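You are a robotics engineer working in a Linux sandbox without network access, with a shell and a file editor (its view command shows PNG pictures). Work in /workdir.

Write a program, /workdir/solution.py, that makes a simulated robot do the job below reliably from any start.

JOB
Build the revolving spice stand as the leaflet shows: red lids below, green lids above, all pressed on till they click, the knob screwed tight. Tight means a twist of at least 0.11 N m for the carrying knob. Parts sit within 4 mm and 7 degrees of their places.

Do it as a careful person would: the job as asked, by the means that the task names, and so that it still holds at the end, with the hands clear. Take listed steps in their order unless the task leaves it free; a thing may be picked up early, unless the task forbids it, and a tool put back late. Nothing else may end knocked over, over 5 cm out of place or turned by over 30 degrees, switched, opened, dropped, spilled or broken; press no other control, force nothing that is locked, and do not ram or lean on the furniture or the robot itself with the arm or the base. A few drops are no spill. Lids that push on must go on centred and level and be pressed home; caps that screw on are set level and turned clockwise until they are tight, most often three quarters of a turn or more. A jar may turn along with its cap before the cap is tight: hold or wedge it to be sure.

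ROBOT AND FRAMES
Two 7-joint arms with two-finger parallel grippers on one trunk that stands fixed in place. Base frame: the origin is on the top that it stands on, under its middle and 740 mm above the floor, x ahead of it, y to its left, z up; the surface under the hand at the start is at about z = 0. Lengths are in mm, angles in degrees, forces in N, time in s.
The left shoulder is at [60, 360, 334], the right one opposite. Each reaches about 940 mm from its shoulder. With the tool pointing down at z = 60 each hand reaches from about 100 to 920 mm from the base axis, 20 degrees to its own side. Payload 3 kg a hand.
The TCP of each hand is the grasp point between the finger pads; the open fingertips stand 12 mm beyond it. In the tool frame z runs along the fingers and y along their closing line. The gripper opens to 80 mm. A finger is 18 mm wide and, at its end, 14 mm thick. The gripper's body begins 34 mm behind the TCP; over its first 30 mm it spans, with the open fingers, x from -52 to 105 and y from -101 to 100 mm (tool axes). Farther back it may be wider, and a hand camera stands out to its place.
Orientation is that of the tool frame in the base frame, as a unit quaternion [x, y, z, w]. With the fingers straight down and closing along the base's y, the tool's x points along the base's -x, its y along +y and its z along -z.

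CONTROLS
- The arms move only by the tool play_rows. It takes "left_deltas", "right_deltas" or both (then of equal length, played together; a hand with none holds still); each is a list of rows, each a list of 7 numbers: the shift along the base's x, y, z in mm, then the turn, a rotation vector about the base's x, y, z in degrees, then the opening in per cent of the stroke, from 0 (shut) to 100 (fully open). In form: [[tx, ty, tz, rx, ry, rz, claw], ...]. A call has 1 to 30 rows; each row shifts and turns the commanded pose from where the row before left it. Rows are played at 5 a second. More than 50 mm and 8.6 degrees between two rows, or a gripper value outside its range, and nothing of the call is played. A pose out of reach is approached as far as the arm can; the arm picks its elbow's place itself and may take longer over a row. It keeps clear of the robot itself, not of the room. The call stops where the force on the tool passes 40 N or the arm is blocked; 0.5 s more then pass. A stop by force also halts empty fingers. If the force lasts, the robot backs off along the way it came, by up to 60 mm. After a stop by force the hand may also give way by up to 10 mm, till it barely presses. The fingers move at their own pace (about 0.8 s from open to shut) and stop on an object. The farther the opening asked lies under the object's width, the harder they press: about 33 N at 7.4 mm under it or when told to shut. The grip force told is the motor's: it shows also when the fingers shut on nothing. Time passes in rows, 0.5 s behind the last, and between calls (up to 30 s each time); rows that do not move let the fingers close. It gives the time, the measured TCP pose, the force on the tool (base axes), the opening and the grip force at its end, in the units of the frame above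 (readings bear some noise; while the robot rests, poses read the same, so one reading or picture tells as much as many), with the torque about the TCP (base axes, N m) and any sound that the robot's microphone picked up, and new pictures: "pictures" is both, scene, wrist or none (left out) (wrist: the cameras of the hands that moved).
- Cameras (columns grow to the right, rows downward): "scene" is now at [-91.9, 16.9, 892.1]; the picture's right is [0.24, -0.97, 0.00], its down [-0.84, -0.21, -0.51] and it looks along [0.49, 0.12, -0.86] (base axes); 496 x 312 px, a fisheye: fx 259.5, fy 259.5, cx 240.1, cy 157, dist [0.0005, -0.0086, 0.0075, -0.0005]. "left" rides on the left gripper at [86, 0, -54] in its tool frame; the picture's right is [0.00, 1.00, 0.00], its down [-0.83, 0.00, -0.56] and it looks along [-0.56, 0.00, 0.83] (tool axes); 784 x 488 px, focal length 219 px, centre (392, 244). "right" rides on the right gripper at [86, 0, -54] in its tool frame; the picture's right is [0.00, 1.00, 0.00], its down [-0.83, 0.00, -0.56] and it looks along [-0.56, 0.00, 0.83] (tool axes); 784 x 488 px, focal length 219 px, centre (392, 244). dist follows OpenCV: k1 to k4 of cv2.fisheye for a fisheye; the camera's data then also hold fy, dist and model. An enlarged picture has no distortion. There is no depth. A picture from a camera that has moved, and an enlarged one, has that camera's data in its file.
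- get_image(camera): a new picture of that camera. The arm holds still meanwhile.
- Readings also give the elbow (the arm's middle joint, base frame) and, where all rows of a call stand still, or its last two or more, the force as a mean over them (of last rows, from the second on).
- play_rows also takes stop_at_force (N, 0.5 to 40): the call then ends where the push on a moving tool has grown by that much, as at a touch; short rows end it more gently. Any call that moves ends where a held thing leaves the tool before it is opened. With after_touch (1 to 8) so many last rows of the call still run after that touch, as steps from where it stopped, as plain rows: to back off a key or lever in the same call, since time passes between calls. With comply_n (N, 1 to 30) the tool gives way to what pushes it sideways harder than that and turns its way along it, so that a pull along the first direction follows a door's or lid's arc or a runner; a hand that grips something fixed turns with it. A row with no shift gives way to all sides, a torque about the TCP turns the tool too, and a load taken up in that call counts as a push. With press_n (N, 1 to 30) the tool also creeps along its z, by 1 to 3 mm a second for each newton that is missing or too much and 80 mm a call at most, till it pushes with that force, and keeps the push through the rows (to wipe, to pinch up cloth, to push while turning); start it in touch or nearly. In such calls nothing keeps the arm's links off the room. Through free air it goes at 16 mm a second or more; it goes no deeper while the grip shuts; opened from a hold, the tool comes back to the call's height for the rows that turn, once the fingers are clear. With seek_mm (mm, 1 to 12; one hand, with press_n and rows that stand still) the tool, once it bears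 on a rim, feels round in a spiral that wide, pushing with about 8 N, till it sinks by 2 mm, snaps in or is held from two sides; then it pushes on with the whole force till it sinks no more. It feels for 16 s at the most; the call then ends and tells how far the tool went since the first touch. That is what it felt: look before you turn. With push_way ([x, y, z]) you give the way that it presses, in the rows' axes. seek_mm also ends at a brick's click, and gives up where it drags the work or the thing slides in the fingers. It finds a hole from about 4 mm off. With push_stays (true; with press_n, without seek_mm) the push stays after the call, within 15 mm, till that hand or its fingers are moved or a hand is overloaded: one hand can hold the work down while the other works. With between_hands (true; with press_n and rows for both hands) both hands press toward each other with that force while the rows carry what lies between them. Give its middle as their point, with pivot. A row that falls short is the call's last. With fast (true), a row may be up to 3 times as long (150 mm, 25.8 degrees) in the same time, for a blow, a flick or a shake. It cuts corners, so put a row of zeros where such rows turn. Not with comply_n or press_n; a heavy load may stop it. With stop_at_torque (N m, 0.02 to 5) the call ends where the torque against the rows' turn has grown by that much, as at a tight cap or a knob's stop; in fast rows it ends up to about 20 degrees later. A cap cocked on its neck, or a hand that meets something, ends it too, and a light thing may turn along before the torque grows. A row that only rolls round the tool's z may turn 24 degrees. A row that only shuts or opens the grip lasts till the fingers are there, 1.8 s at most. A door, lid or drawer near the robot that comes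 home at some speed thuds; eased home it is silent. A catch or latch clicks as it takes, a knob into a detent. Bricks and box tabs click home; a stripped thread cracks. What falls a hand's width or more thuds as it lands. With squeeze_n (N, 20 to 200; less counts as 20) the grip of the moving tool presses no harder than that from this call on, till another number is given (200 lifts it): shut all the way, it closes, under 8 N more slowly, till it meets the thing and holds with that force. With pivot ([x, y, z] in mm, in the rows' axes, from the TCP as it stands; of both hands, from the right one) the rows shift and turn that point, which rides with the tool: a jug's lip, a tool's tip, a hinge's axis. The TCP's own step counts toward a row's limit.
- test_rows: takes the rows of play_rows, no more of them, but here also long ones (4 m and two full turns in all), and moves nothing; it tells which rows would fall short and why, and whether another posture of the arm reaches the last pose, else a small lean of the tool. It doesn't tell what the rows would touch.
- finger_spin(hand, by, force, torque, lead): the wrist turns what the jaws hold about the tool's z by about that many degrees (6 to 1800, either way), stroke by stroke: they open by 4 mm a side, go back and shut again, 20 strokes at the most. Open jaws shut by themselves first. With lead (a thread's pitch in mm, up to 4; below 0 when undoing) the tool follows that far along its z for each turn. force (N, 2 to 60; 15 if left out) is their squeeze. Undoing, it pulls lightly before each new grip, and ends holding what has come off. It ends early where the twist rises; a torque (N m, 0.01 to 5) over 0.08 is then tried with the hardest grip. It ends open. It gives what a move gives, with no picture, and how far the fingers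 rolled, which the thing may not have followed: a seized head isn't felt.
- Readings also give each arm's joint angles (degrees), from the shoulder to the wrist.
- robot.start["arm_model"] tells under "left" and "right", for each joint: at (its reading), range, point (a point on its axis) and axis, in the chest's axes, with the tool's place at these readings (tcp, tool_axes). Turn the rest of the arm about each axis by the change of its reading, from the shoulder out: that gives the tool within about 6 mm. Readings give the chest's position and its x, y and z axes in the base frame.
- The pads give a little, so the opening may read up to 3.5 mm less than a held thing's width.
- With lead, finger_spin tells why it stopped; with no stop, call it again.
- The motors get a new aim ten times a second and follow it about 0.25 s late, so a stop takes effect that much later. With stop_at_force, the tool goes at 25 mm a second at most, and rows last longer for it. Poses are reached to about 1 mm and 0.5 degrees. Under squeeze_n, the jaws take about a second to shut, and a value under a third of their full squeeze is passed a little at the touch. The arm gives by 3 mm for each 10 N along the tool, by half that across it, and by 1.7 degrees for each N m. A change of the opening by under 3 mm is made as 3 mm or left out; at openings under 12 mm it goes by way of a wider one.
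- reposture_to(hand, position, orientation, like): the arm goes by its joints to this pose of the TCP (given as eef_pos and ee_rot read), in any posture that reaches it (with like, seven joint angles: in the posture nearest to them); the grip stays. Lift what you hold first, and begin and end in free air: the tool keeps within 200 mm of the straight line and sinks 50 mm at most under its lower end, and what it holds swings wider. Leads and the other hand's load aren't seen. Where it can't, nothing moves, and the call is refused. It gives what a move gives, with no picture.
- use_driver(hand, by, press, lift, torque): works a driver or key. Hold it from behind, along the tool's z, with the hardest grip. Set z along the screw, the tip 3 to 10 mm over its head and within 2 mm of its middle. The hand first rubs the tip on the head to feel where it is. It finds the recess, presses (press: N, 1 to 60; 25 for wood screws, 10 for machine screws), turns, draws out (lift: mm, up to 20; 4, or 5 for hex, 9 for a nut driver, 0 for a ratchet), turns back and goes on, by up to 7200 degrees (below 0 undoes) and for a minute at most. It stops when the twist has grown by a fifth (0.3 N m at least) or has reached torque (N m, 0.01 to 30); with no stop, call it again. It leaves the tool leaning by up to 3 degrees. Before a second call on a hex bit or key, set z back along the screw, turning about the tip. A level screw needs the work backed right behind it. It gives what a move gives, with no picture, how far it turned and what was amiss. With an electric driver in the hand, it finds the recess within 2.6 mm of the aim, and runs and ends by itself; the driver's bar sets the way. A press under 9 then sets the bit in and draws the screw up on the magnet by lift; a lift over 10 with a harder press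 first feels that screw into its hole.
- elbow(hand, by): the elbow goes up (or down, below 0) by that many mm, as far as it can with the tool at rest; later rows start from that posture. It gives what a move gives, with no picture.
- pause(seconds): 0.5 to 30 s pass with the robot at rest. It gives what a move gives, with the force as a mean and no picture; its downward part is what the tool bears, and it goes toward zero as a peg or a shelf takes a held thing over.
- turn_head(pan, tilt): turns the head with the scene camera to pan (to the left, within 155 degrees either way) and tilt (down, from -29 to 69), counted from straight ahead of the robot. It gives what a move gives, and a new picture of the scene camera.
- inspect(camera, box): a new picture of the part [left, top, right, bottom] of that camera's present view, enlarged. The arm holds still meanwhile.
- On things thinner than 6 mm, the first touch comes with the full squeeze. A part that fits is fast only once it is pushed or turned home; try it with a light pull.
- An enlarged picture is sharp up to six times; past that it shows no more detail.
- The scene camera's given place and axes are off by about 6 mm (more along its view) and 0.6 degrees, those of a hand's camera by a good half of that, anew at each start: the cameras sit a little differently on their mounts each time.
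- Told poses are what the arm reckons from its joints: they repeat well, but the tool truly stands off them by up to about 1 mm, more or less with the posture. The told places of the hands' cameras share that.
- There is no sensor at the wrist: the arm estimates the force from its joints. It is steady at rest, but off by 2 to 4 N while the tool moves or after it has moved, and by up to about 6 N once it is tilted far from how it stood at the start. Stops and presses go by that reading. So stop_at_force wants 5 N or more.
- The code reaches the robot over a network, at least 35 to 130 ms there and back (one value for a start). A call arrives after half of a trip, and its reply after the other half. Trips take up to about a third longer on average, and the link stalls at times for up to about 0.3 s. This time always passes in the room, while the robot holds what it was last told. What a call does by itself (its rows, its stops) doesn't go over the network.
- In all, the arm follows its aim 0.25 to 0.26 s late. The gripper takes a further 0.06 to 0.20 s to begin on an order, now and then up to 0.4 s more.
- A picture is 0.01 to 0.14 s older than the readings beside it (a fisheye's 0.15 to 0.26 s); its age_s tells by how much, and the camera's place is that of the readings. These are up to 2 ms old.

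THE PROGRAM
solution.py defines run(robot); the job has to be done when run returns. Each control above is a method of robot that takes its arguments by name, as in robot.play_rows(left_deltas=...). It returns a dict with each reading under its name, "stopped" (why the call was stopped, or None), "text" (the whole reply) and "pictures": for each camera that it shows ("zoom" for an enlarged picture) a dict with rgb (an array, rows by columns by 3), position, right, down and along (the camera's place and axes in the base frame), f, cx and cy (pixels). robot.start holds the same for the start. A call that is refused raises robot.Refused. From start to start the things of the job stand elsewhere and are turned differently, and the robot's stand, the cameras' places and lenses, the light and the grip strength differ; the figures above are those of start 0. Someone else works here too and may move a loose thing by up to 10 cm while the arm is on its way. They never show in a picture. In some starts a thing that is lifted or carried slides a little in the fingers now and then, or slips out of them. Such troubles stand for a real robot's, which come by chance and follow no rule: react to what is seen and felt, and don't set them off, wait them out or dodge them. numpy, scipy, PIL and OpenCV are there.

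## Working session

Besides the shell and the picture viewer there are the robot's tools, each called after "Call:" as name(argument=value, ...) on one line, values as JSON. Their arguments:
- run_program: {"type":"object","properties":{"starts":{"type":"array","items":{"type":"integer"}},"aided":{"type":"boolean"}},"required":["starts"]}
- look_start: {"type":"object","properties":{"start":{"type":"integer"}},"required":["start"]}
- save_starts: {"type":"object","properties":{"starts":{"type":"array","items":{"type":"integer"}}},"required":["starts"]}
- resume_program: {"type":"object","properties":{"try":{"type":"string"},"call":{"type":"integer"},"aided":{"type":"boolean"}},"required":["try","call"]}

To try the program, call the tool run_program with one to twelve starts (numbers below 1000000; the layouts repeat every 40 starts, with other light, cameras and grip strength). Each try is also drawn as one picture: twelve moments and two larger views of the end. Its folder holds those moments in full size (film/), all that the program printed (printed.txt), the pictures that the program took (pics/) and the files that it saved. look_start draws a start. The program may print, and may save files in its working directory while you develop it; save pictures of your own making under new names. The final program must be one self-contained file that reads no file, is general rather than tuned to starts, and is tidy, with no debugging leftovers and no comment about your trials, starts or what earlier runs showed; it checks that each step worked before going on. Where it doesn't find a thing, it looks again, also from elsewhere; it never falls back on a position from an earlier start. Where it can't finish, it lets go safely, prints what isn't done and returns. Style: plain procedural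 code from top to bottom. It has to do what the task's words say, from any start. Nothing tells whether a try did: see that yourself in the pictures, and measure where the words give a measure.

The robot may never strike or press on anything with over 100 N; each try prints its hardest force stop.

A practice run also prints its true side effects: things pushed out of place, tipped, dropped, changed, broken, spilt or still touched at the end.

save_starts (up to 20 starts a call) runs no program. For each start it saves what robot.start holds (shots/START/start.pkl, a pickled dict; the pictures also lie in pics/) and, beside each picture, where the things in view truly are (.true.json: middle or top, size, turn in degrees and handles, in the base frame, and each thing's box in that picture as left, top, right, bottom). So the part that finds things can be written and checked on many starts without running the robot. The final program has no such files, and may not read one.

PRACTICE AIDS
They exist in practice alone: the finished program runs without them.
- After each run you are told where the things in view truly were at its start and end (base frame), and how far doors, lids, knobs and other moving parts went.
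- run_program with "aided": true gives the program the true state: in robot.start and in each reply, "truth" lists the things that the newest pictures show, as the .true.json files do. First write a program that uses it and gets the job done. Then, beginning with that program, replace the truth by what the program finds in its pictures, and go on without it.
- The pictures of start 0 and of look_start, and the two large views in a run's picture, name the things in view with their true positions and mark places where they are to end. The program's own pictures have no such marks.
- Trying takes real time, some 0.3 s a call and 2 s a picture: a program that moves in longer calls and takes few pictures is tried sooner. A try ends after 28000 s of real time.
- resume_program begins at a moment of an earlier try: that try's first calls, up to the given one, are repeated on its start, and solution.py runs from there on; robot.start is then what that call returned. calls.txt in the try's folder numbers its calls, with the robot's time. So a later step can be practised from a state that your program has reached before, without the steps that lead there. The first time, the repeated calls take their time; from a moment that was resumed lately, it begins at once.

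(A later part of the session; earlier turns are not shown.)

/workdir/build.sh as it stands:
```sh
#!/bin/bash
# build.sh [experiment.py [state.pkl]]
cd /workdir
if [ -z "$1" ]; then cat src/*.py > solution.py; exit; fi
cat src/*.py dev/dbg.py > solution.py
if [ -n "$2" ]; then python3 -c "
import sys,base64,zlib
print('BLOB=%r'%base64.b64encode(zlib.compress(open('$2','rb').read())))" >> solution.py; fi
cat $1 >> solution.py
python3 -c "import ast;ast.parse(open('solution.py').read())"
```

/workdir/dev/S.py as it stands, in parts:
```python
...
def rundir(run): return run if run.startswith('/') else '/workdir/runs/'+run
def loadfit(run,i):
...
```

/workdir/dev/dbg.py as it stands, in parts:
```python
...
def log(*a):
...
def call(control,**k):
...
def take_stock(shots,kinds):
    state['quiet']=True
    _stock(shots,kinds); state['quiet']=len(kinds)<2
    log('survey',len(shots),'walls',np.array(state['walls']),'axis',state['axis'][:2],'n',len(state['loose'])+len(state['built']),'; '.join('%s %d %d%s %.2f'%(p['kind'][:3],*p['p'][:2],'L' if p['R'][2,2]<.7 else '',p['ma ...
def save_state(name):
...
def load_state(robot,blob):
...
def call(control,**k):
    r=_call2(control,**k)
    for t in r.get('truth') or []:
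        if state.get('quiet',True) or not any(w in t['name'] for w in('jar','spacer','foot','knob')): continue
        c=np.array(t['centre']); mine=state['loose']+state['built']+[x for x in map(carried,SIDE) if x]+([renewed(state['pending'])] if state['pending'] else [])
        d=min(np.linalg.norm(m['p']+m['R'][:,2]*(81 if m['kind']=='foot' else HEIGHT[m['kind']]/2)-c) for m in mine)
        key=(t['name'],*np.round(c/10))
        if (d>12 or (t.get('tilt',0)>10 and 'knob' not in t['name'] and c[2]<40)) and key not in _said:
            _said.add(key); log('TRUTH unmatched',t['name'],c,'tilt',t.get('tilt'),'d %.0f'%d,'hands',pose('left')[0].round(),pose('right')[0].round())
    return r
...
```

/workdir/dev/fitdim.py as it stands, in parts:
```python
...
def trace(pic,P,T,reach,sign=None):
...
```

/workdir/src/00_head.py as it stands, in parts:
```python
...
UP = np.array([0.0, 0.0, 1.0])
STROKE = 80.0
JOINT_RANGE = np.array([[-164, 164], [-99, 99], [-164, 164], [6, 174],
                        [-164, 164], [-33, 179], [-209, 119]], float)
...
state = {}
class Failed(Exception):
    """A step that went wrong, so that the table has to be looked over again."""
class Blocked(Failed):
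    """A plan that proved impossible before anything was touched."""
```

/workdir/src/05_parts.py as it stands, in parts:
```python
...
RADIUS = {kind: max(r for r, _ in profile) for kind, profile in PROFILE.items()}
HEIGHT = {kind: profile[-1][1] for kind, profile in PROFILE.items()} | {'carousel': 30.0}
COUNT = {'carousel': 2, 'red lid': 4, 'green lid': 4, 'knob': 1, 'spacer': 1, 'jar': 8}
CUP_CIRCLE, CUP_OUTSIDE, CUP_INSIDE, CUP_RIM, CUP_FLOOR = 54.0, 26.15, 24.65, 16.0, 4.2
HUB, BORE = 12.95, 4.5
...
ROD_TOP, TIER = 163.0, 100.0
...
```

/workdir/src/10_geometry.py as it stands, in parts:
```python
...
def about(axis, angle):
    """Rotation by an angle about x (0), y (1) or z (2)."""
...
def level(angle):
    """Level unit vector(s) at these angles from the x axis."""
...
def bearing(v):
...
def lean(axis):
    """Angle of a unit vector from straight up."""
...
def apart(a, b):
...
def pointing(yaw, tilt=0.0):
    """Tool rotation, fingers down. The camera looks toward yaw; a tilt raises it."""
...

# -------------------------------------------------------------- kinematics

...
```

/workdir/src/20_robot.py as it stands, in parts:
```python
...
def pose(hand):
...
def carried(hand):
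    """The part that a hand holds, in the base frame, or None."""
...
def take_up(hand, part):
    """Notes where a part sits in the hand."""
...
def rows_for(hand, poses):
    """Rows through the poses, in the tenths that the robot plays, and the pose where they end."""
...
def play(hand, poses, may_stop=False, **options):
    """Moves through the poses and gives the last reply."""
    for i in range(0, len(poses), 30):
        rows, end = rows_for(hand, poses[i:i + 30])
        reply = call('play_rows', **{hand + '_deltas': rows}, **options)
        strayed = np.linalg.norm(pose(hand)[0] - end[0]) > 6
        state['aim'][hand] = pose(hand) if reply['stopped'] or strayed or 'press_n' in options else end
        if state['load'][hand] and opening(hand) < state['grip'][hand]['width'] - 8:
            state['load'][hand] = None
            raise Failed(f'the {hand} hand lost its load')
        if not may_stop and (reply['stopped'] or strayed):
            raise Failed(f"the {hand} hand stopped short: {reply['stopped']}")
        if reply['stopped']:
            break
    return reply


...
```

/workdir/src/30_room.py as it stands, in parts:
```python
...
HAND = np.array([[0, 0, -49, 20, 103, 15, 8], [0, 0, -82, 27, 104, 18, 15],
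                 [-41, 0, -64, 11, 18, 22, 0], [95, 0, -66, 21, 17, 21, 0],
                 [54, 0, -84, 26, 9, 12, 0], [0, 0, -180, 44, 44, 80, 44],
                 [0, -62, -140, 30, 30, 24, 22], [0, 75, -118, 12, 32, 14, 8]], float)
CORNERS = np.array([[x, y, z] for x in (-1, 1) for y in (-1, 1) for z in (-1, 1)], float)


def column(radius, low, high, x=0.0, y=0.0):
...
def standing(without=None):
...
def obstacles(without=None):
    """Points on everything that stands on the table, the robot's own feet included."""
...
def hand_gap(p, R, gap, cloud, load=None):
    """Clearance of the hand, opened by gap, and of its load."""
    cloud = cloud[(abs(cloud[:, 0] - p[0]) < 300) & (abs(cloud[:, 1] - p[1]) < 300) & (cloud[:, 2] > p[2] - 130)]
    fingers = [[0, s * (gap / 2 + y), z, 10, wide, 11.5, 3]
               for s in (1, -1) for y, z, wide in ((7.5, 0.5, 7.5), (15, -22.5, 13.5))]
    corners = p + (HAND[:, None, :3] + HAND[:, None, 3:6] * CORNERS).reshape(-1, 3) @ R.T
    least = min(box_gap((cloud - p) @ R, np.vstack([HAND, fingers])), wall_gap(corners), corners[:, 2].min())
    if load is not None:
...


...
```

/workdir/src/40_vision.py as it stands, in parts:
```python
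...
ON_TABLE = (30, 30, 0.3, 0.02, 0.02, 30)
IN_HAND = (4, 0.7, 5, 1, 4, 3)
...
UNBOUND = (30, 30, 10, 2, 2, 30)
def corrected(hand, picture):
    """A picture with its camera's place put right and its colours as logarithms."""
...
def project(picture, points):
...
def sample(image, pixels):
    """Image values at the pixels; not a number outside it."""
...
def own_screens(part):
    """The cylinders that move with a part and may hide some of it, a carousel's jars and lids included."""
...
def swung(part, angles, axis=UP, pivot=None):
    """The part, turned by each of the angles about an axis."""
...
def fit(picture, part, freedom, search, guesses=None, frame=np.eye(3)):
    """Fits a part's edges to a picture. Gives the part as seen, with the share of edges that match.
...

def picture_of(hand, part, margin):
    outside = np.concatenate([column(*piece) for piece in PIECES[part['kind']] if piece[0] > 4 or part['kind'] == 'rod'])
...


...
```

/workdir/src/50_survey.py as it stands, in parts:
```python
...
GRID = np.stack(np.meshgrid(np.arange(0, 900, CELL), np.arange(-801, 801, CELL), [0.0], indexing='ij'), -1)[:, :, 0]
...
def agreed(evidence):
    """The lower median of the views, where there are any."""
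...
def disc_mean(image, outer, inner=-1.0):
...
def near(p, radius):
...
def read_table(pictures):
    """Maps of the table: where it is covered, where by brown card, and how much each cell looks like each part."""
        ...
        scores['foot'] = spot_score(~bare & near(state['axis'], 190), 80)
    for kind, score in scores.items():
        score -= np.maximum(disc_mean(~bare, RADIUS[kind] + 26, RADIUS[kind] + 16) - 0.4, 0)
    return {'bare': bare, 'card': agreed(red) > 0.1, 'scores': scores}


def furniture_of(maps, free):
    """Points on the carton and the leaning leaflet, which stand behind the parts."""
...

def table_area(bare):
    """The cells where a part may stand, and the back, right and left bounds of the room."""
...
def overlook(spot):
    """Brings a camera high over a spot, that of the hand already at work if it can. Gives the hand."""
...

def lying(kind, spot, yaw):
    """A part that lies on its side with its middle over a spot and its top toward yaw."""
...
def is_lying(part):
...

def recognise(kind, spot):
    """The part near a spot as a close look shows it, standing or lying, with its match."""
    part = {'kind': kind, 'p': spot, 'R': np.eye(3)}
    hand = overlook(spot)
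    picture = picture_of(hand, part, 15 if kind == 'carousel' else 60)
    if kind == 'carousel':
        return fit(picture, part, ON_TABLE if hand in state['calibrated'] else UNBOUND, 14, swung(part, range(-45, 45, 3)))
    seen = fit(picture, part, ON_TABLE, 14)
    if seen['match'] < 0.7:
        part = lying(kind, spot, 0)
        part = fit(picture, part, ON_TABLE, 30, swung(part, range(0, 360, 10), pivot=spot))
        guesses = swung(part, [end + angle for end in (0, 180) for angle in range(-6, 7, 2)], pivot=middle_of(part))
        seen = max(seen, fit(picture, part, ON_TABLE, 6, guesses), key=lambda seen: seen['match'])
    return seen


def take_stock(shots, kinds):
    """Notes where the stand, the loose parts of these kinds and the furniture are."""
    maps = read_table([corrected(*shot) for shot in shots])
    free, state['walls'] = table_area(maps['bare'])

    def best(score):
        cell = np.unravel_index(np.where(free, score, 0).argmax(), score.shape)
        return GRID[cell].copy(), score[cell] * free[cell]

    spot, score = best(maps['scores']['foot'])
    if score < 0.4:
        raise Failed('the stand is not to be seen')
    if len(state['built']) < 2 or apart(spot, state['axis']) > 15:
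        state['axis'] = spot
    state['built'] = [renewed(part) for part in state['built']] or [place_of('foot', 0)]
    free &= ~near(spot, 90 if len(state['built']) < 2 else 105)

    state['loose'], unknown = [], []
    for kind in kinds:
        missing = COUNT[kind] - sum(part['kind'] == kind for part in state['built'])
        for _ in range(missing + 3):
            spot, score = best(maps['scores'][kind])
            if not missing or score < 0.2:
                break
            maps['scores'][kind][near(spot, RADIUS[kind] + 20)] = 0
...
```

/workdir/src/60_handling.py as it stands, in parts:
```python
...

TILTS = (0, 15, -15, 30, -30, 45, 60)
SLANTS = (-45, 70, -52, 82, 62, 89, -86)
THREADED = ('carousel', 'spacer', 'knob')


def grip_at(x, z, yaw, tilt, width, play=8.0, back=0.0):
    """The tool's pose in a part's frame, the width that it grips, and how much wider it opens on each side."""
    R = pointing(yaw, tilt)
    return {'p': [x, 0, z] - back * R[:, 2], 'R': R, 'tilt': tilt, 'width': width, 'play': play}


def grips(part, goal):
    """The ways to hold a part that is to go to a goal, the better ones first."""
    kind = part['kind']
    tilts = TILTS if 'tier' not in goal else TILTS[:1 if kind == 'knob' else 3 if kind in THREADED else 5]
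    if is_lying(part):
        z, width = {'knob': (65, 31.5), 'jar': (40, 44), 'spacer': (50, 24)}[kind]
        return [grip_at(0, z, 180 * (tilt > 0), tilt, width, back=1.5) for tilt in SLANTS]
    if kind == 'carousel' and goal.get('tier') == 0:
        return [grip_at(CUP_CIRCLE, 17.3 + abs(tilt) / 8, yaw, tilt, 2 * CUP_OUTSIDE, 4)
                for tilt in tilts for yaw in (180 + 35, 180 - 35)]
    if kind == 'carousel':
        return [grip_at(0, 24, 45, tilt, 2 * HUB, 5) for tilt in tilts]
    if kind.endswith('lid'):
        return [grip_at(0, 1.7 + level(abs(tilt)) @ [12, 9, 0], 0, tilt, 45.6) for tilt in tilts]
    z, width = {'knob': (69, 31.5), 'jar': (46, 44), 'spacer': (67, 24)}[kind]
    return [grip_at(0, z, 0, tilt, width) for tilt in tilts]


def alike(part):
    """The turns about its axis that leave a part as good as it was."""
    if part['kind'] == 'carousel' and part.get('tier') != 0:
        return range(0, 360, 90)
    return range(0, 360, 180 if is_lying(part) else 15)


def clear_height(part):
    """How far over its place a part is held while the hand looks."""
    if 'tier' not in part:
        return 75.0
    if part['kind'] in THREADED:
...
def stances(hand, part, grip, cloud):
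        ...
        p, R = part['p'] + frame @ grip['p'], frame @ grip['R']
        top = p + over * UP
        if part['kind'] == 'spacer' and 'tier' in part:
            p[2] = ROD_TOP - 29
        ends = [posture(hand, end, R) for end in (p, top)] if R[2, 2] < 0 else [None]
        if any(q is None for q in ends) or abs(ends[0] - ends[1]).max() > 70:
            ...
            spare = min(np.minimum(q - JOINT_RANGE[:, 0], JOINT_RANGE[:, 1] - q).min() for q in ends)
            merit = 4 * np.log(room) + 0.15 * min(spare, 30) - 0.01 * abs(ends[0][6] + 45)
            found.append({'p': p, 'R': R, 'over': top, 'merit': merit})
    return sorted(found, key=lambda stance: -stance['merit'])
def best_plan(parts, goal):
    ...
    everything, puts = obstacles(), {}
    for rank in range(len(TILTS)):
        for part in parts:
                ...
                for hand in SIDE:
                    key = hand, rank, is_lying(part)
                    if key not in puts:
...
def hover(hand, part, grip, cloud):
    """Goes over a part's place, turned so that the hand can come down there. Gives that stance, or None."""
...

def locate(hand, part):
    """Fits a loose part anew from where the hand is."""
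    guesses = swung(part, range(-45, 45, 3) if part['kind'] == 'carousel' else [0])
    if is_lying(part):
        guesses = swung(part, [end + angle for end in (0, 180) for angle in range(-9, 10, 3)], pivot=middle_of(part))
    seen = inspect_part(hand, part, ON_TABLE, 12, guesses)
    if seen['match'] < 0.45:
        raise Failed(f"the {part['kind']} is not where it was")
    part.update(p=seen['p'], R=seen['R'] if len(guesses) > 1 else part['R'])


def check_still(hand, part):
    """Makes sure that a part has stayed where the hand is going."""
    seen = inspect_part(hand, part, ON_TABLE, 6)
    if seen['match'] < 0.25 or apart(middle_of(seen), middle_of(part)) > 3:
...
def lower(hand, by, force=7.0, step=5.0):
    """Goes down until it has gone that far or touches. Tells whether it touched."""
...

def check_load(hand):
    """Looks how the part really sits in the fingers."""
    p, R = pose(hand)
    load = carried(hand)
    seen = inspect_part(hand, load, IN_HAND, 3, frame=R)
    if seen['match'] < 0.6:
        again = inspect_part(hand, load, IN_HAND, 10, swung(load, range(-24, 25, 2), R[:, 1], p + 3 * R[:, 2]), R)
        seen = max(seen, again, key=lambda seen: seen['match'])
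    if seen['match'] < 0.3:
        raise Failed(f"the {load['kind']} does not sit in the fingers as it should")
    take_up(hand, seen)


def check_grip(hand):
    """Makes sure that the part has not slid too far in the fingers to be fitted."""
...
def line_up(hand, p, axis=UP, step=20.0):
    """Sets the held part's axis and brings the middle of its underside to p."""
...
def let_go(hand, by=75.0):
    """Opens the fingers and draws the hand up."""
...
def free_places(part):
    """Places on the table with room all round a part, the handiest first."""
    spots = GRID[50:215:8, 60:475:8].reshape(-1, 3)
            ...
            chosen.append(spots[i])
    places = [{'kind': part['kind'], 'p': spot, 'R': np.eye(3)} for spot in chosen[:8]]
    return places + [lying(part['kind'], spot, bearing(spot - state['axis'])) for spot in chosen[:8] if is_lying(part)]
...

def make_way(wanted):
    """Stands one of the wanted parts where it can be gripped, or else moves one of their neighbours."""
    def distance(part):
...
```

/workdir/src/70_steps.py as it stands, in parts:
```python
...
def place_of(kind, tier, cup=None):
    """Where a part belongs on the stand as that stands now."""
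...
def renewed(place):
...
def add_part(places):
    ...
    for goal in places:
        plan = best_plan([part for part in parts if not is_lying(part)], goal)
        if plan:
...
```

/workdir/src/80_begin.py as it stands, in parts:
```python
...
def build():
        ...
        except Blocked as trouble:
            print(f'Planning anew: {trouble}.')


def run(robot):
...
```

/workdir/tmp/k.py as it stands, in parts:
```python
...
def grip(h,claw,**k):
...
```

View /workdir/tmp/a.png

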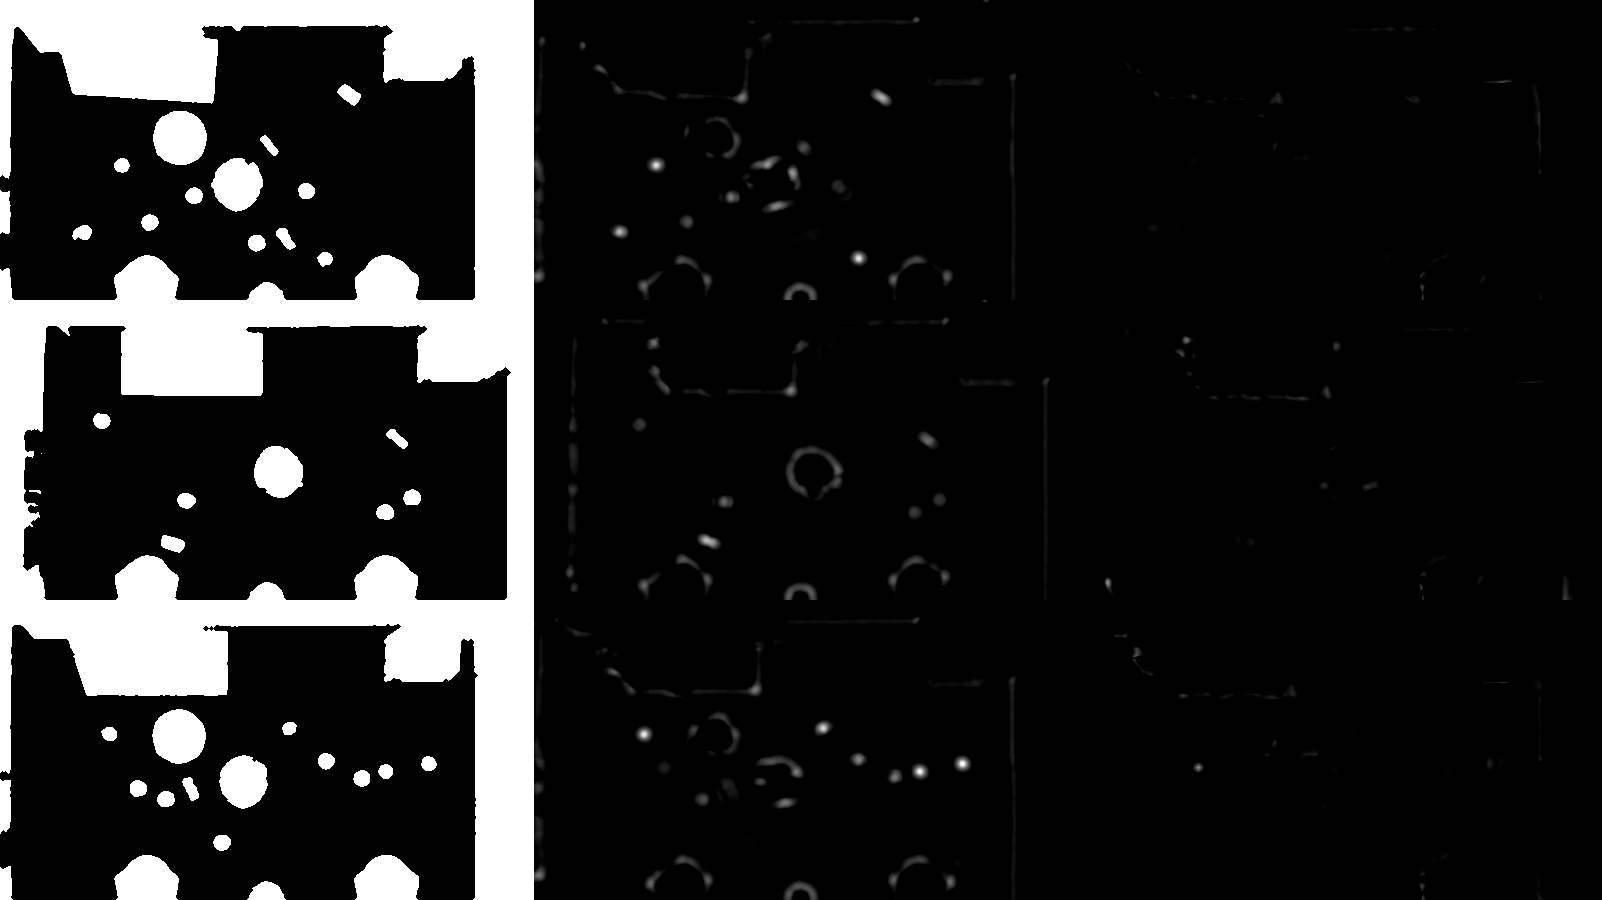

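```bash
cd /workdir && python3 - <<'E'
p='src/00_head.py'; s=open(p).read()
s=s.replace("STROKE = 80.0\n","STANDING, LYING, INVERTED = range(3)\nSTROKE = 80.0\n")
open(p,'w').write(s)

p='src/10_geometry.py'; s=open(p).read()
s=s.replace('''# -------------------------------------------------------------- kinematics''','''def attitude(part):
    return round(lean(part['R'][:, 2]) / 90)


def middle_of(part):
    return part['p'] + part['R'][:, 2] * HEIGHT[part['kind']] / 2


def resting(kind, spot, how=STANDING, yaw=0.0):
    """A part on the table with its middle over a spot. Lying, it has its top toward yaw and its x downward."""
    R = about(2, yaw) @ about(1, 85.9 if (kind, how) == ('knob', LYING) else 90 * how)
    height = HEIGHT[kind] / 2 if how != LYING else 14.5 if kind == 'knob' else RADIUS[kind]
    return {'kind': kind, 'p': spot + height * UP - R[:, 2] * HEIGHT[kind] / 2, 'R': R}


# -------------------------------------------------------------- kinematics''')
open(p,'w').write(s)

p='src/40_vision.py'; s=open(p).read()
s=s.replace('''def picture_of(''','''def right_way(picture, part):
    """The part as it is, or a lid end for end if the end in view shows it to be so."""
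    eye = (picture['eye'] - middle_of(part)) @ part['R']
    if not part['kind'].endswith('lid') or abs(eye[2]) < 0.4 * np.linalg.norm(eye):
        return part
    end = middle_of(part) + np.sign(eye[2]) * part['R'][:, 2] * HEIGHT[part['kind']] / 2
    far_side = level(bearing(eye) + np.arange(120, 241, 10.0)) @ part['R'].T
    rim, within = sample(picture['log'].max(2), project(picture, end + np.stack([20.7 * far_side, 17.3 * far_side])))
    if (np.median(np.nan_to_num(rim - within)) > 0.2) == (eye[2] < 0):
        return part
    return {**part, 'p': 2 * middle_of(part) - part['p'], 'R': part['R'] @ about(0, 180)}


def picture_of(''')
open(p,'w').write(s)

p='src/50_survey.py'; s=open(p).read()
old=s[s.index("    for kind, score in scores.items():\n        score -= "):s.index("def furniture_of(")]
s=s.replace(old,'''    bulky = disc_mean(disc_mean(bare, 33) < 0.01, 39) > 0.001
    for kind, score in scores.items():
        score -= np.maximum(disc_mean(~bare, RADIUS[kind] + 26, RADIUS[kind] + 16) - 0.4, 0)
        score[bulky & (RADIUS[kind] < 30)] = 0
    scores['anything'] = disc_mean(~bare & ~bulky, 25)
    return {'bare': bare, 'card': agreed(red) > 0.1, 'scores': scores}


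''')
old=s[s.index("def lying(kind"):]
new='''def recognise(kind, spot):
    """The part near a spot as a close look shows it, whichever way up it is, with its match."""
    hand, part = overlook(spot), resting(kind, spot)
    picture = picture_of(hand, part, 15 if kind == 'carousel' else 60)
    if kind == 'carousel':
        freedom = ON_TABLE if hand in state['calibrated'] else UNBOUND
        return fit(picture, part, freedom, 14, swung(part, range(-45, 45, 3)))
    fits = [fit(picture, part, ON_TABLE, 18)]
    if fits[0]['match'] < 0.75:
        part = resting(kind, spot, LYING)
        part = fit(picture, part, ON_TABLE, 30, swung(part, range(0, 360, 10), pivot=spot))
        fits.append(fit(picture, part, ON_TABLE, 6, either_end(part)))
        fits += [fit(picture, resting(kind, spot, INVERTED), ON_TABLE, 18)] if kind == 'jar' else []
    return right_way(picture, max(fits, key=lambda seen: seen['match']))


def either_end(part):
    """Guesses at a lying part: turned a little, and also end for end unless it is a lid."""
    ends = [0] if part['kind'].endswith('lid') else [0, 180]
    return swung(part, [end + angle for end in ends for angle in range(-8, 9, 2)], pivot=middle_of(part))


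def missing(kind):
    return COUNT[kind] - sum(part['kind'] == kind for part in standing())


def peak(score, free):
    cell = np.unravel_index(np.where(free, score, 0).argmax(), score.shape)
    return GRID[cell].copy(), score[cell] * free[cell]


def collect(kind, score, free):
    """Looks closely at the free peaks of a score for the missing parts of a kind, and takes their cells out of free."""
    for _ in range(missing(kind) + 3):
        spot, height = peak(score, free)
        if not missing(kind) or height < 0.22:
            return
        score = score * ~near(spot, RADIUS[kind] + 20)
        part = recognise(kind, spot)
        if part['match'] > 0.36 and all(apart(middle_of(part), middle_of(other)) > 25 for other in state['loose']):
            state['loose'].append(part)
            for end in (part['p'], middle_of(part), 2 * middle_of(part) - part['p']):
                free &= ~near(end, RADIUS[kind] + 12)


def take_stock(shots, kinds):
    """Notes where the stand, the loose parts of these kinds and the furniture are."""
    maps = read_table([corrected(*shot) for shot in shots])
    scores = maps['scores']
    free, state['walls'] = table_area(maps['bare'])
    spot, height = peak(scores['foot'], free)
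    if height < 0.4:
        raise Failed('the stand is not to be seen')
    if len(state['built']) < 2 or apart(spot, state['axis']) > 15:
        state['axis'] = spot
    state['built'] = [renewed(part) for part in state['built']] or [place_of('foot', 0)]
    free &= ~near(state['axis'], 84)

    state['loose'] = []
    for kind in kinds:
        collect(kind, scores[kind], free)
    for kind in list(kinds)[1:]:
        collect(kind, scores['anything'], free)
    strange = GRID[::3, ::3][((scores['anything'] > 0.45) & free)[::3, ::3]]
    state['furniture'] = np.concatenate([furniture_of(maps, free)] + [strange + z * UP for z in range(0, 71, 14)])
'''
s=s.replace(old,new)
open(p,'w').write(s)

p='src/60_handling.py'; s=open(p).read()
old=s[s.index("TILTS = "):s.index("def clear_height(")]
new='''TILTS = (0, 15, -15, 30, -30, 45, 60)
SLANTS = (-45, 70, -25, 62, -52, 82, 89, -86)
THREADED = ('carousel', 'spacer', 'knob')

# Where the fingers take a part: its width there, their height on it, and how far
# they stay off its axis when it lies.
GRIP = {'knob': (31.5, 69, 1.3), 'jar': (44, 46, 4), 'spacer': (24, 67, 4.5),
        'red lid': (45.6, 16.5, 5), 'green lid': (45.6, 16.5, 5)}


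def grip_at(x, z, yaw, tilt, width, play=8.0):
    """The tool's pose in a part's frame, the width that it grips, and how much wider it opens on each side."""
    return {'p': np.array([x, 0, z]), 'R': pointing(yaw, tilt), 'tilt': tilt, 'width': width, 'play': play}


def grips(part, goal):
    """The ways to hold a part that is to go to a goal, the better ones first."""
    kind = part['kind']
    tilts = TILTS if 'tier' not in goal else TILTS[:1 if kind == 'knob' else 3 if kind in THREADED else 5]
    if kind == 'carousel' and goal.get('tier') == 0:
        return [grip_at(CUP_CIRCLE, 17.3 + abs(tilt) / 8, yaw, tilt, 2 * CUP_OUTSIDE, 4)
                for tilt in tilts for yaw in (180 + 35, 180 - 35)]
    if kind == 'carousel':
        return [grip_at(0, 24, 45, tilt, 2 * HUB, 5) for tilt in tilts]
    width, z, off = GRIP[kind]
    if LYING in (attitude(part), attitude(goal)):
        found = [grip_at(-off, min(z, HEIGHT[kind] - 12 * (kind in THREADED)), 180 * (tilt > 0), tilt, width) for tilt in SLANTS]
    elif kind.endswith('lid'):
        found = [grip_at(0, 1.7 + level(abs(tilt)) @ [12, 9, 0], 0, tilt, width) for tilt in tilts]
    else:
        found = [grip_at(0, z, 0, tilt, width) for tilt in tilts]
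    if attitude(part) == INVERTED:
        over = about(0, 180)
        return [{**grip, 'p': HEIGHT[kind] * UP + over @ grip['p'], 'R': over @ grip['R']} for grip in found]
    return found


def alike(part):
    """The turns about its axis that leave a part as good as it was."""
    if part['kind'] == 'carousel' and part.get('tier') != 0:
        return range(0, 360, 90)
    return (0, 12, -12) if attitude(part) == LYING else range(0, 360, 15)


'''
s=s.replace(old,new)
s=s.replace('''        top = p + over * UP
        if part['kind'] == 'spacer' and 'tier' in part:
            p[2] = ROD_TOP - 29
''','''        drop = np.clip(3 - (p[2] + (HAND_CORNERS @ R[2]).min()), 0, part.get('may drop', 0))
        p, top = p + drop * UP, p + over * UP
        if part['kind'] == 'spacer' and 'tier' in part:
            p[2] = ROD_TOP - 29
''')
s=s.replace("merit = 4 * np.log(room) + 0.15 * min(spare, 30) - 0.01 * abs(ends[0][6] + 45)","merit = 4 * np.log(room) + 0.15 * min(spare, 30) - 0.01 * abs(ends[0][6] + 45) - 0.5 * drop\n            merit -= 0.5 * abs(turn) * (attitude(part) == LYING)")
s=s.replace("found.append({'p': p, 'R': R, 'over': top, 'merit': merit})","found.append({'p': p, 'R': R, 'over': top, 'drop': drop, 'merit': merit})")
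s=s.replace("for rank in range(len(TILTS)):","for rank in range(len(SLANTS)):")
s=s.replace("key = hand, rank, is_lying(part)","key = hand, rank, attitude(part)")
old=s[s.index("def locate("):s.index("def check_still(")]
new='''def locate(hand, part):
    """Fits a loose part anew from where the hand is."""
    how = attitude(part)
    guesses = either_end(part) if how == LYING else swung(part, range(-45, 45, 3) if part['kind'] == 'carousel' else [0])
    picture = picture_of(hand, part, 15)
    seen = fit(picture, part, ON_TABLE, 12, guesses)
    if seen['match'] < 0.4:
        raise Failed(f"the {part['kind']} is not where it was")
    part.update(right_way(picture, {**seen, 'R': seen['R'] if len(guesses) > 1 else part['R']}))
    if attitude(part) != how:
        raise Blocked(f"the {part['kind']} is the other way up")


'''
s=s.replace(old,new)
old=s[s.index("def check_load("):s.index("def check_grip(")]
new='''def check_load(hand):
    """Looks how the part really sits in the fingers."""
    p, R = pose(hand)
    load = carried(hand)
    picture = picture_of(hand, load, 13)
    for search, tipped, enough in ((6, 4, 0.45), (12, 24, 0.55)):
        seen = fit(picture, load, IN_HAND, search, swung(load, range(-tipped, tipped + 1, 2), R[:, 1], p), R)
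        if seen['match'] > enough:
            return take_up(hand, seen)


'''
s=s.replace(old,new)
old=s[s.index("    places = [{'kind': part['kind'], 'p': spot"):s.index("def make_way(")]
new='''    places = []
    for how in range(max(attitude(part) - 1, STANDING), attitude(part) + 1):
        yaws = range(0, 360, 60) if how == LYING else [0]
        places += [{**resting(part['kind'], spot, how, yaw), 'may drop': 16} for spot in chosen[:8] for yaw in yaws]
    return places


def put_down(hand, places):
    """Sets the held part on the first of the places that the hand can reach."""
    for place in places:
        stance = hover(hand, place, state['grip'][hand], obstacles())
        if stance:
            check_load(hand)
            line_up(hand, place['p'] + (stance['drop'] + 12) * UP, place['R'][:, 2])
            lower(hand, 12 if stance['drop'] else 14, 6)
            let_go(hand)
            state['loose'].append({**place, 'may drop': 0})
            return
    raise Failed(f'the {hand} hand finds no place to put its load down')


'''
s=s.replace(old,new)
s=s.replace('"""Places on the table with room all round a part, the handiest first."""','"""Places with room all round a part: first those that leave it nearer to upright, and the handiest first."""')
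s=s.replace('"""Stands one of the wanted parts where it can be gripped, or else moves one of their neighbours."""','"""Rights or moves one of the wanted parts so that it can be gripped, or else one of their neighbours."""')
open(p,'w').write(s)

p='src/30_room.py'; s=open(p).read()
s=s.replace("for z in (-1, 1)], float)\n","for z in (-1, 1)], float)\nHAND_CORNERS = (HAND[:, None, :3] + HAND[:, None, 3:6] * CORNERS).reshape(-1, 3)\n")
s=s.replace("corners = p + (HAND[:, None, :3] + HAND[:, None, 3:6] * CORNERS).reshape(-1, 3) @ R.T","corners = p + HAND_CORNERS @ R.T")
open(p,'w').write(s)
p='src/70_steps.py'; s=open(p).read()
s=s.replace("if not is_lying(part)]","if attitude(part) == STANDING]")
open(p,'w').write(s)
p='src/80_begin.py'; s=open(p).read()
s=s.replace('''            print(f'Planning anew: {trouble}.')
''','''            print(f'Planning anew: {trouble}.')
    raise Failed('the work does not get on')
''')
open(p,'w').write(s)
E
sed -i "s/'L' if p\['R'\]\[2,2\]<.7 else ''/' LI'[attitude(p)].strip()/; s/for p in state\['loose'\] if 'lid' not in p\['kind'\]))/for p in state['loose'] if attitude(p) or p['match']<.7))/" dev/dbg.py
grep -n "is_lying\|lying(" src/*.py
cat > dev/f11.py <<'E'
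import sys,re; sys.path.insert(0,'/workdir/dev')
from S import *
state['built']=[]
out=[]
for run in '029_start13 030_start0 030_start2 030_start3'.split():
    for l in open(rundir(run)+'/trace.txt'):
        m=re.search(r' fit (\d+) (.*) match (\S+) p \[(.*?)\]',l)
        if not m or 'lid' not in m[2] or float(m[3])<.6: continue
        i=int(m[1]); pic,part,fr,se,tu,frame=loadfit(run,i)
        if fr!=ON_TABLE: continue
        part={**part,'p':np.array(m[4].split(),float)}
        eye=(pic['eye']-middle_of(part))@part['R']; end=part['p']+18*UP
        far=level(bearing(eye)+np.arange(120,241,10.0))@part['R'].T
        rim,within=sample(pic['log'].max(2),project(pic,end+np.stack([20.7*far,17.3*far])))
        out.append((round(float(np.median(np.nan_to_num(rim-within))),2),run[4:],i))
out.sort(); print(len(out),out[:3],out[-32:])
for run,i in (('030_start3',49),('030_start3',175),('030_start1',132)):
    pic,part,fr,se,tu,frame=loadfit(run,i); pic['own']=own_screens(part); spot=middle_of(part)*[1,1,0]
    a=fit(pic,resting('jar',spot),ON_TABLE,18); c=fit(pic,resting('jar',spot,INVERTED),ON_TABLE,18)
    b=fit(pic,part,fr,se,tu); b=fit(pic,b,fr,6,either_end(b)); print(run,i,'%.2f %.2f %.2f'%(a['match'],b['match'],c['match']),middle_of(b),bearing(b['R'][:,2]))
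E
python3 dev/f11.py
```

```text
75 [(-0.18, 'start2', 81), (-0.06, 'start13', 62), (-0.05, 'start0', 107)] [(0.01, 'start0', 94), (0.01, 'start13', 47), (0.01, 'start2', 66), (0.01, 'start2', 80), (0.01, 'start2', 139), (0.01, 'start2', 145), (0.01, 'start2', 146), (0.01, 'start3', 107), (0.01, 'start3', 109), (0.01, 'start3', 119), (0.01, 'start3', 155), (0.02, 'start0', 59), (0.02, 'start0', 66), (0.03, 'start0', 60), (0.04, 'start0', 67), (0.05, 'start2', 153), (0.16, 'start0', 190), (0.19, 'start0', 142), (0.2, 'start0', 118), (0.2, 'start0', 166), (0.21, 'start0', 214), (0.24, 'start0', 117), (0.24, 'start13', 87), (0.26, 'start0', 165), (0.26, 'start0', 189), (0.27, 'start0', 141), (0.27, 'start0', 213), (0.37, 'start0', 119), (0.43, 'start0', 167), (0.51, 'start0', 215), (0.53, 'start0', 143), (0.55, 'start0', 191)]
030_start3 49 0.11 0.99 0.22 [ 610.5  -244.99   22.34] 55.49404589952175
030_start3 175 0.11 0.92 0.22 [ 612.34 -246.21   21.88] 55.618958829459125
030_start1 132 0.10 0.99 0.22 [167.73 279.71  22.31] -108.53848873340264
```

```bash
cd /workdir && python3 - <<'E'
s=open('dev/f11.py').read()
s=s[:s.index("for run,i in (('030_start3',49)")]
s=s.replace("rim,within=sample(pic['log'].max(2),project(pic,end+np.stack([20.7*far,17.3*far])))","v=sample(pic['log'].max(2),project(pic,end+np.arange(14,20.6,.5)[:,None,None]*far)); rim,within=v[3:],v[:-3]; rim=(rim-within).max(0); within=0")
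s=s.replace("out[:3],out[-32:]","[o[0] for o in out[-32:]]")
exec(s)
E
```

```text
75 [0.04, 0.04, 0.04, 0.04, 0.04, 0.04, 0.05, 0.05, 0.05, 0.05, 0.05, 0.06, 0.06, 0.06, 0.07, 0.07, 0.4, 0.4, 0.43, 0.43, 0.43, 0.44, 0.45, 0.47, 0.47, 0.47, 0.47, 0.48, 0.48, 0.51, 0.58, 0.59]
```

```bash
cd /workdir && python3 - <<'E'
p='src/40_vision.py'; s=open(p).read()
old=s[s.index("    rim, within = sample("):s.index("        return part\n    return {**part, 'p': 2 * middle_of")]
s=s.replace(old,'''    light = sample(picture['log'].max(2), project(picture, end + np.arange(14, 20.6, 0.5)[:, None, None] * far_side))
    hollow = np.median(np.nan_to_num(light[3:] - light[:-3]).max(0)) > 0.2
    if hollow == (eye[2] < 0):
''')
open(p,'w').write(s)
E
cat > dev/res.sh <<'E'
#!/bin/bash
# res.sh [extra.py] run/state.pkl ... : solution that goes on from whichever saved state fits the resumed moment
cd /workdir
X=dev/none.py; if [[ $1 == *.py ]]; then X=$1; shift; fi
cat src/*.py dev/dbg.py > solution.py
python3 - "$@" >> solution.py <<'P'
import sys,base64,zlib,pickle
b=[]
for a in sys.argv[1:]:
    raw=open('/workdir/runs/'+a,'rb').read(); now=pickle.loads(raw)[0]['_now']
    b.append((list(now['left_eef_pos'])+list(now['right_eef_pos']),base64.b64encode(zlib.compress(raw))))
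print('BLOBS=%r'%b)
print('''_begin=begin
def begin(robot):
    _begin(robot)
    here=np.array(list(robot.start['left_eef_pos'])+list(robot.start['right_eef_pos']))
    d,blob=min((np.linalg.norm(here-p),blob) for p,blob in BLOBS)
    if d<8: load_state(robot,blob); state['quiet']=True
    else: print('NO STATE FITS',d)
''')
P
cat $X >> solution.py
python3 -c "import ast;ast.parse(open('solution.py').read())"
E
chmod +x dev/res.sh; dev/res.sh 030_start0/failed_485.pkl 030_start1/failed_489.pkl 030_start3/failed_680.pkl; sed -n '485p' runs/030_start0/calls.txt | cut -c1-150
```

```text
485 588.6 s play_rows
```

Call:
resume_program(try="030_start0", call=485, aided=true)

```text
start 0: the program crashed; ended at 589 s after 0 calls; force stops 0; side effects: none; picture: runs/031_start0/film.png
truly, at the start (base frame, mm): spice stand foot middle [355.0, 66.0, 81.0], turned -66.0 degrees; jar carousel middle [489.0, 263.0, 15.0], turned -88.0 degrees; spice jar middle [515.0, 131.0, 34.0], turned 132.0 degrees; spice jar middle [495.0, 471.0, 34.0], turned -15.0 degrees; spice jar middle [347.0, 480.0, 34.0], turned -37.0 degrees; spice jar middle [542.0, 401.0, 34.0], turned -83.0 degrees; jar carousel middle [642.0, -35.0, 15.0], turned -114.0 degrees; spice jar middle [383.0, -358.0, 34.0], turned 92.0 degrees; spice jar middle [408.0, -486.0, 34.0], turned 41.0 degrees; spice jar middle [453.0, -314.0, 34.0], turned -92.0 degrees; spice jar middle [232.0, -266.0, 34.0], turned -19.0 degrees; spacer tube middle [390.0, 408.0, 35.0], turned 180.0 degrees; jar lid middle [308.0, -102.0, 9.0], turned -1.0 degrees; jar lid middle [211.0, -16.0, 9.0], turned -125.0 degrees; jar lid middle [237.0, 455.0, 9.0], turned -36.0 degrees; jar lid middle [477.0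, -88.0, 9.0], turned -137.0 degrees
truly, at the end (base frame, mm): spice stand foot middle [355.0, 66.0, 81.0], turned -66.0 degrees; jar carousel middle [489.0, 263.0, 15.0], turned -88.0 degrees; spice jar middle [383.0, 113.0, 58.0], turned 131.0 degrees; spice jar middle [495.0, 471.0, 34.0], turned -15.0 degrees; spice jar middle [511.0, -70.0, 34.0], turned -126.0 degrees; spice jar middle [327.0, 22.0, 58.0], turned -144.0 degrees; jar carousel middle [355.0, 67.0, 35.0], turned -76.0 degrees; spice jar middle [383.0, -358.0, 34.0], turned 92.0 degrees; spice jar middle [408.0, -486.0, 34.0], turned 41.0 degrees; spice jar middle [309.0, 94.0, 58.0], turned 42.0 degrees; spice jar middle [400.0, 39.0, 58.0], turned -125.0 degrees; spacer tube middle [396.0, 408.0, 35.0], turned 179.0 degrees; jar lid middle [327.0, 22.0, 91.0], turned 61.0 degrees; jar lid middle [309.0, 94.0, 91.0], turned -20.0 degrees; jar lid middle [331.0, 395.0, 13.0], turned 69.0 degrees; jar lid middle [383.0, 113.0, 91.0], turned -124.0 degrees
Traceback (most recent call last):
  File "solution.py", line 1430, in run
    begin(robot)
    ~~~~~^^^^^^^
  File "solution.py", line 1522, in begin
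    _begin(robot)
    ~~~~~~^^^^^^^
  File "solution.py", line 1391, in begin
    'focal': {hand: robot.start['pictures'][hand]['f'] for hand in SIDE},
                    ~~~~~~~~~~~~~~~~~~~~~~~^^^^^^
KeyError: 'left'
```

```bash
cd /workdir && sed -i '/^    _begin(robot)$/d; s/^print(.\{3\}_begin=begin$/print('"'''"'/' dev/res.sh && dev/res.sh 030_start0/failed_485.pkl 030_start1/failed_489.pkl 030_start3/failed_680.pkl; tail -8 solution.py | cut -c1-150
```

```text
def begin(robot):
    here=np.array(list(robot.start['left_eef_pos'])+list(robot.start['right_eef_pos']))
    d,blob=min((np.linalg.norm(here-p),blob) for p,blob in BLOBS)
    if d<8: load_state(robot,blob); state['quiet']=True
    else: print('NO STATE FITS',d)
```

Call:
resume_program(try="030_start0", call=485, aided=true)

```text
start 0: the program crashed; ended at 593 s after 0 calls; force stops 0; side effects: spice lid2 is still touched; picture: runs/032_start0/film.png
truly, at the start (base frame, mm): spice stand foot middle [355.0, 66.0, 81.0], turned -66.0 degrees; jar carousel middle [489.0, 263.0, 15.0], turned -88.0 degrees; spice jar middle [515.0, 131.0, 34.0], turned 132.0 degrees; spice jar middle [495.0, 471.0, 34.0], turned -15.0 degrees; spice jar middle [347.0, 480.0, 34.0], turned -37.0 degrees; spice jar middle [542.0, 401.0, 34.0], turned -83.0 degrees; jar carousel middle [642.0, -35.0, 15.0], turned -114.0 degrees; spice jar middle [383.0, -358.0, 34.0], turned 92.0 degrees; spice jar middle [408.0, -486.0, 34.0], turned 41.0 degrees; spice jar middle [453.0, -314.0, 34.0], turned -92.0 degrees; spice jar middle [232.0, -266.0, 34.0], turned -19.0 degrees; spacer tube middle [390.0, 408.0, 35.0], turned 180.0 degrees; jar lid middle [308.0, -102.0, 9.0], turned -1.0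 degrees; jar lid middle [211.0, -16.0, 9.0], turned -125.0 degrees; jar lid middle [237.0, 455.0, 9.0], turned -36.0 degrees; jar lid middle [477.0, -88.0, 9.0], turned -137.0 degrees
truly, at the end (base frame, mm): spice stand foot middle [355.0, 66.0, 81.0], turned -66.0 degrees; jar carousel middle [489.0, 263.0, 15.0], turned -88.0 degrees; spice jar middle [383.0, 113.0, 58.0], turned 131.0 degrees; spice jar middle [495.0, 471.0, 34.0], turned -15.0 degrees; spice jar middle [511.0, -70.0, 34.0], turned -126.0 degrees; spice jar middle [327.0, 22.0, 58.0], turned -144.0 degrees; jar carousel middle [355.0, 67.0, 35.0], turned -76.0 degrees; spice jar middle [383.0, -358.0, 34.0], turned 92.0 degrees; spice jar middle [408.0, -486.0, 34.0], turned 41.0 degrees; spice jar middle [309.0, 94.0, 58.0], turned 42.0 degrees; spice jar middle [400.0, 39.0, 58.0], turned -125.0 degrees; spacer tube middle [390.0, 408.0, 35.0], turned 180.0 degrees; jar lid middle [327.0, 22.0, 91.0], turned 61.0 degrees; jar lid middle [309.0, 94.0, 91.0], turned -20.0 degrees; jar lid middle [319.0, -90.0, 202.0], turned 136.0 degrees; jar lid middle [383.0, 113.0, 91.0], turned -124.0 degrees
NO STATE FITS 179.1295062238491
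Traceback (most recent call last):
  File "solution.py", line 1432, in run
    while setbacks.count(len(state['built'])) < 6:
                             ~~~~~^^^^^^^^^
KeyError: 'built'
```

```bash
cd /workdir && cat > dev/drop.py <<'E'
# ---- development only: drops loads on purpose to practise recovery
P_DROP=0.3; FAR=450
_d={'left':None,'rng':None}
_pick2=pick
def pick(hand,part,grip):
    if _d['rng'] is None: _d['rng']=np.random.default_rng(int(abs(part['p'][0])*1000))
    _d['left']=_d['rng'].uniform(70,FAR) if _d['rng'].random()<P_DROP else None
    return _pick2(hand,part,grip)
_play=play
def play(hand,poses,may_stop=False,**o):
    if state['load'][hand] and _d['left'] is not None and not o:
        p=state['aim'][hand][0]
        for i,(q,R) in enumerate(poses):
            _d['left']-=np.linalg.norm(q-p); p=q
            if _d['left']<0:
                _d['left']=None; k=max(0,i-4)
                if k: _play(hand,poses[:k])
                rows,end=rows_for(hand,poses[k:i+1])
                for r in rows[-2:]: r[6]=min(100,(state['grip'][hand]['width']+12)/0.8)
                call('play_rows',**{hand+'_deltas':rows}); state['aim'][hand]=pose(hand)
                kind=state['load'][hand]['kind']; state['load'][hand]=None
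                raise Failed('the %s hand lost its load on purpose: %s at %s'%(hand,kind,pose(hand)[0].round()))
    return _play(hand,poses,may_stop,**o)
E
cat > dev/sum.py <<'E'
#!/usr/bin/env python3
"""sum.py 'run glob': troubles in short"""
import sys,glob,re
for d in sorted(sum([glob.glob('/workdir/runs/'+a) for a in sys.argv[1:]],[])):
    L=[re.sub(r' +',' ',l.strip()).replace('[ ','[').replace(' ]',']') for l in open(d+'/trace.txt')]
    print('==',d.split('/')[-1],'built',sum('BUILT' in l for l in L)); last=None; out=[]; truth=None; after=False
    for l in L:
        n=re.match(r'\[(\d+)',l); n=n[1] if n else '?'
        if 'PICK' in l: last=l.split('PICK ')[1].split(' cpu')[0]
        if 'TRUTH' in l: truth=l.split('unmatched ')[1].split(' d ')[0]
        if 'FAILED' in l:
            m=l.split('FAILED ')[1].replace('the ','').replace(' hand lost its load',' LOST')
            out.append('%s %s%s'%(n,m,' <'+last+'>' if 'purpose' not in m and last else '')); after=True; last=None
        if ' survey ' in l and after:
            out[-1]+=' | truth %s | n %s'%(truth,l.split(' n ')[1]); after=False; truth=None
    prev=None
    for o in out:
        key=re.sub(r'[-\d.]+','',o.split('|')[0])
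        if key!=prev or 'LOST' in o: print('  ',o[:230])
        prev=key
E
chmod +x dev/sum.py; ./build.sh dev/drop.py
```

```text
(no output)
```

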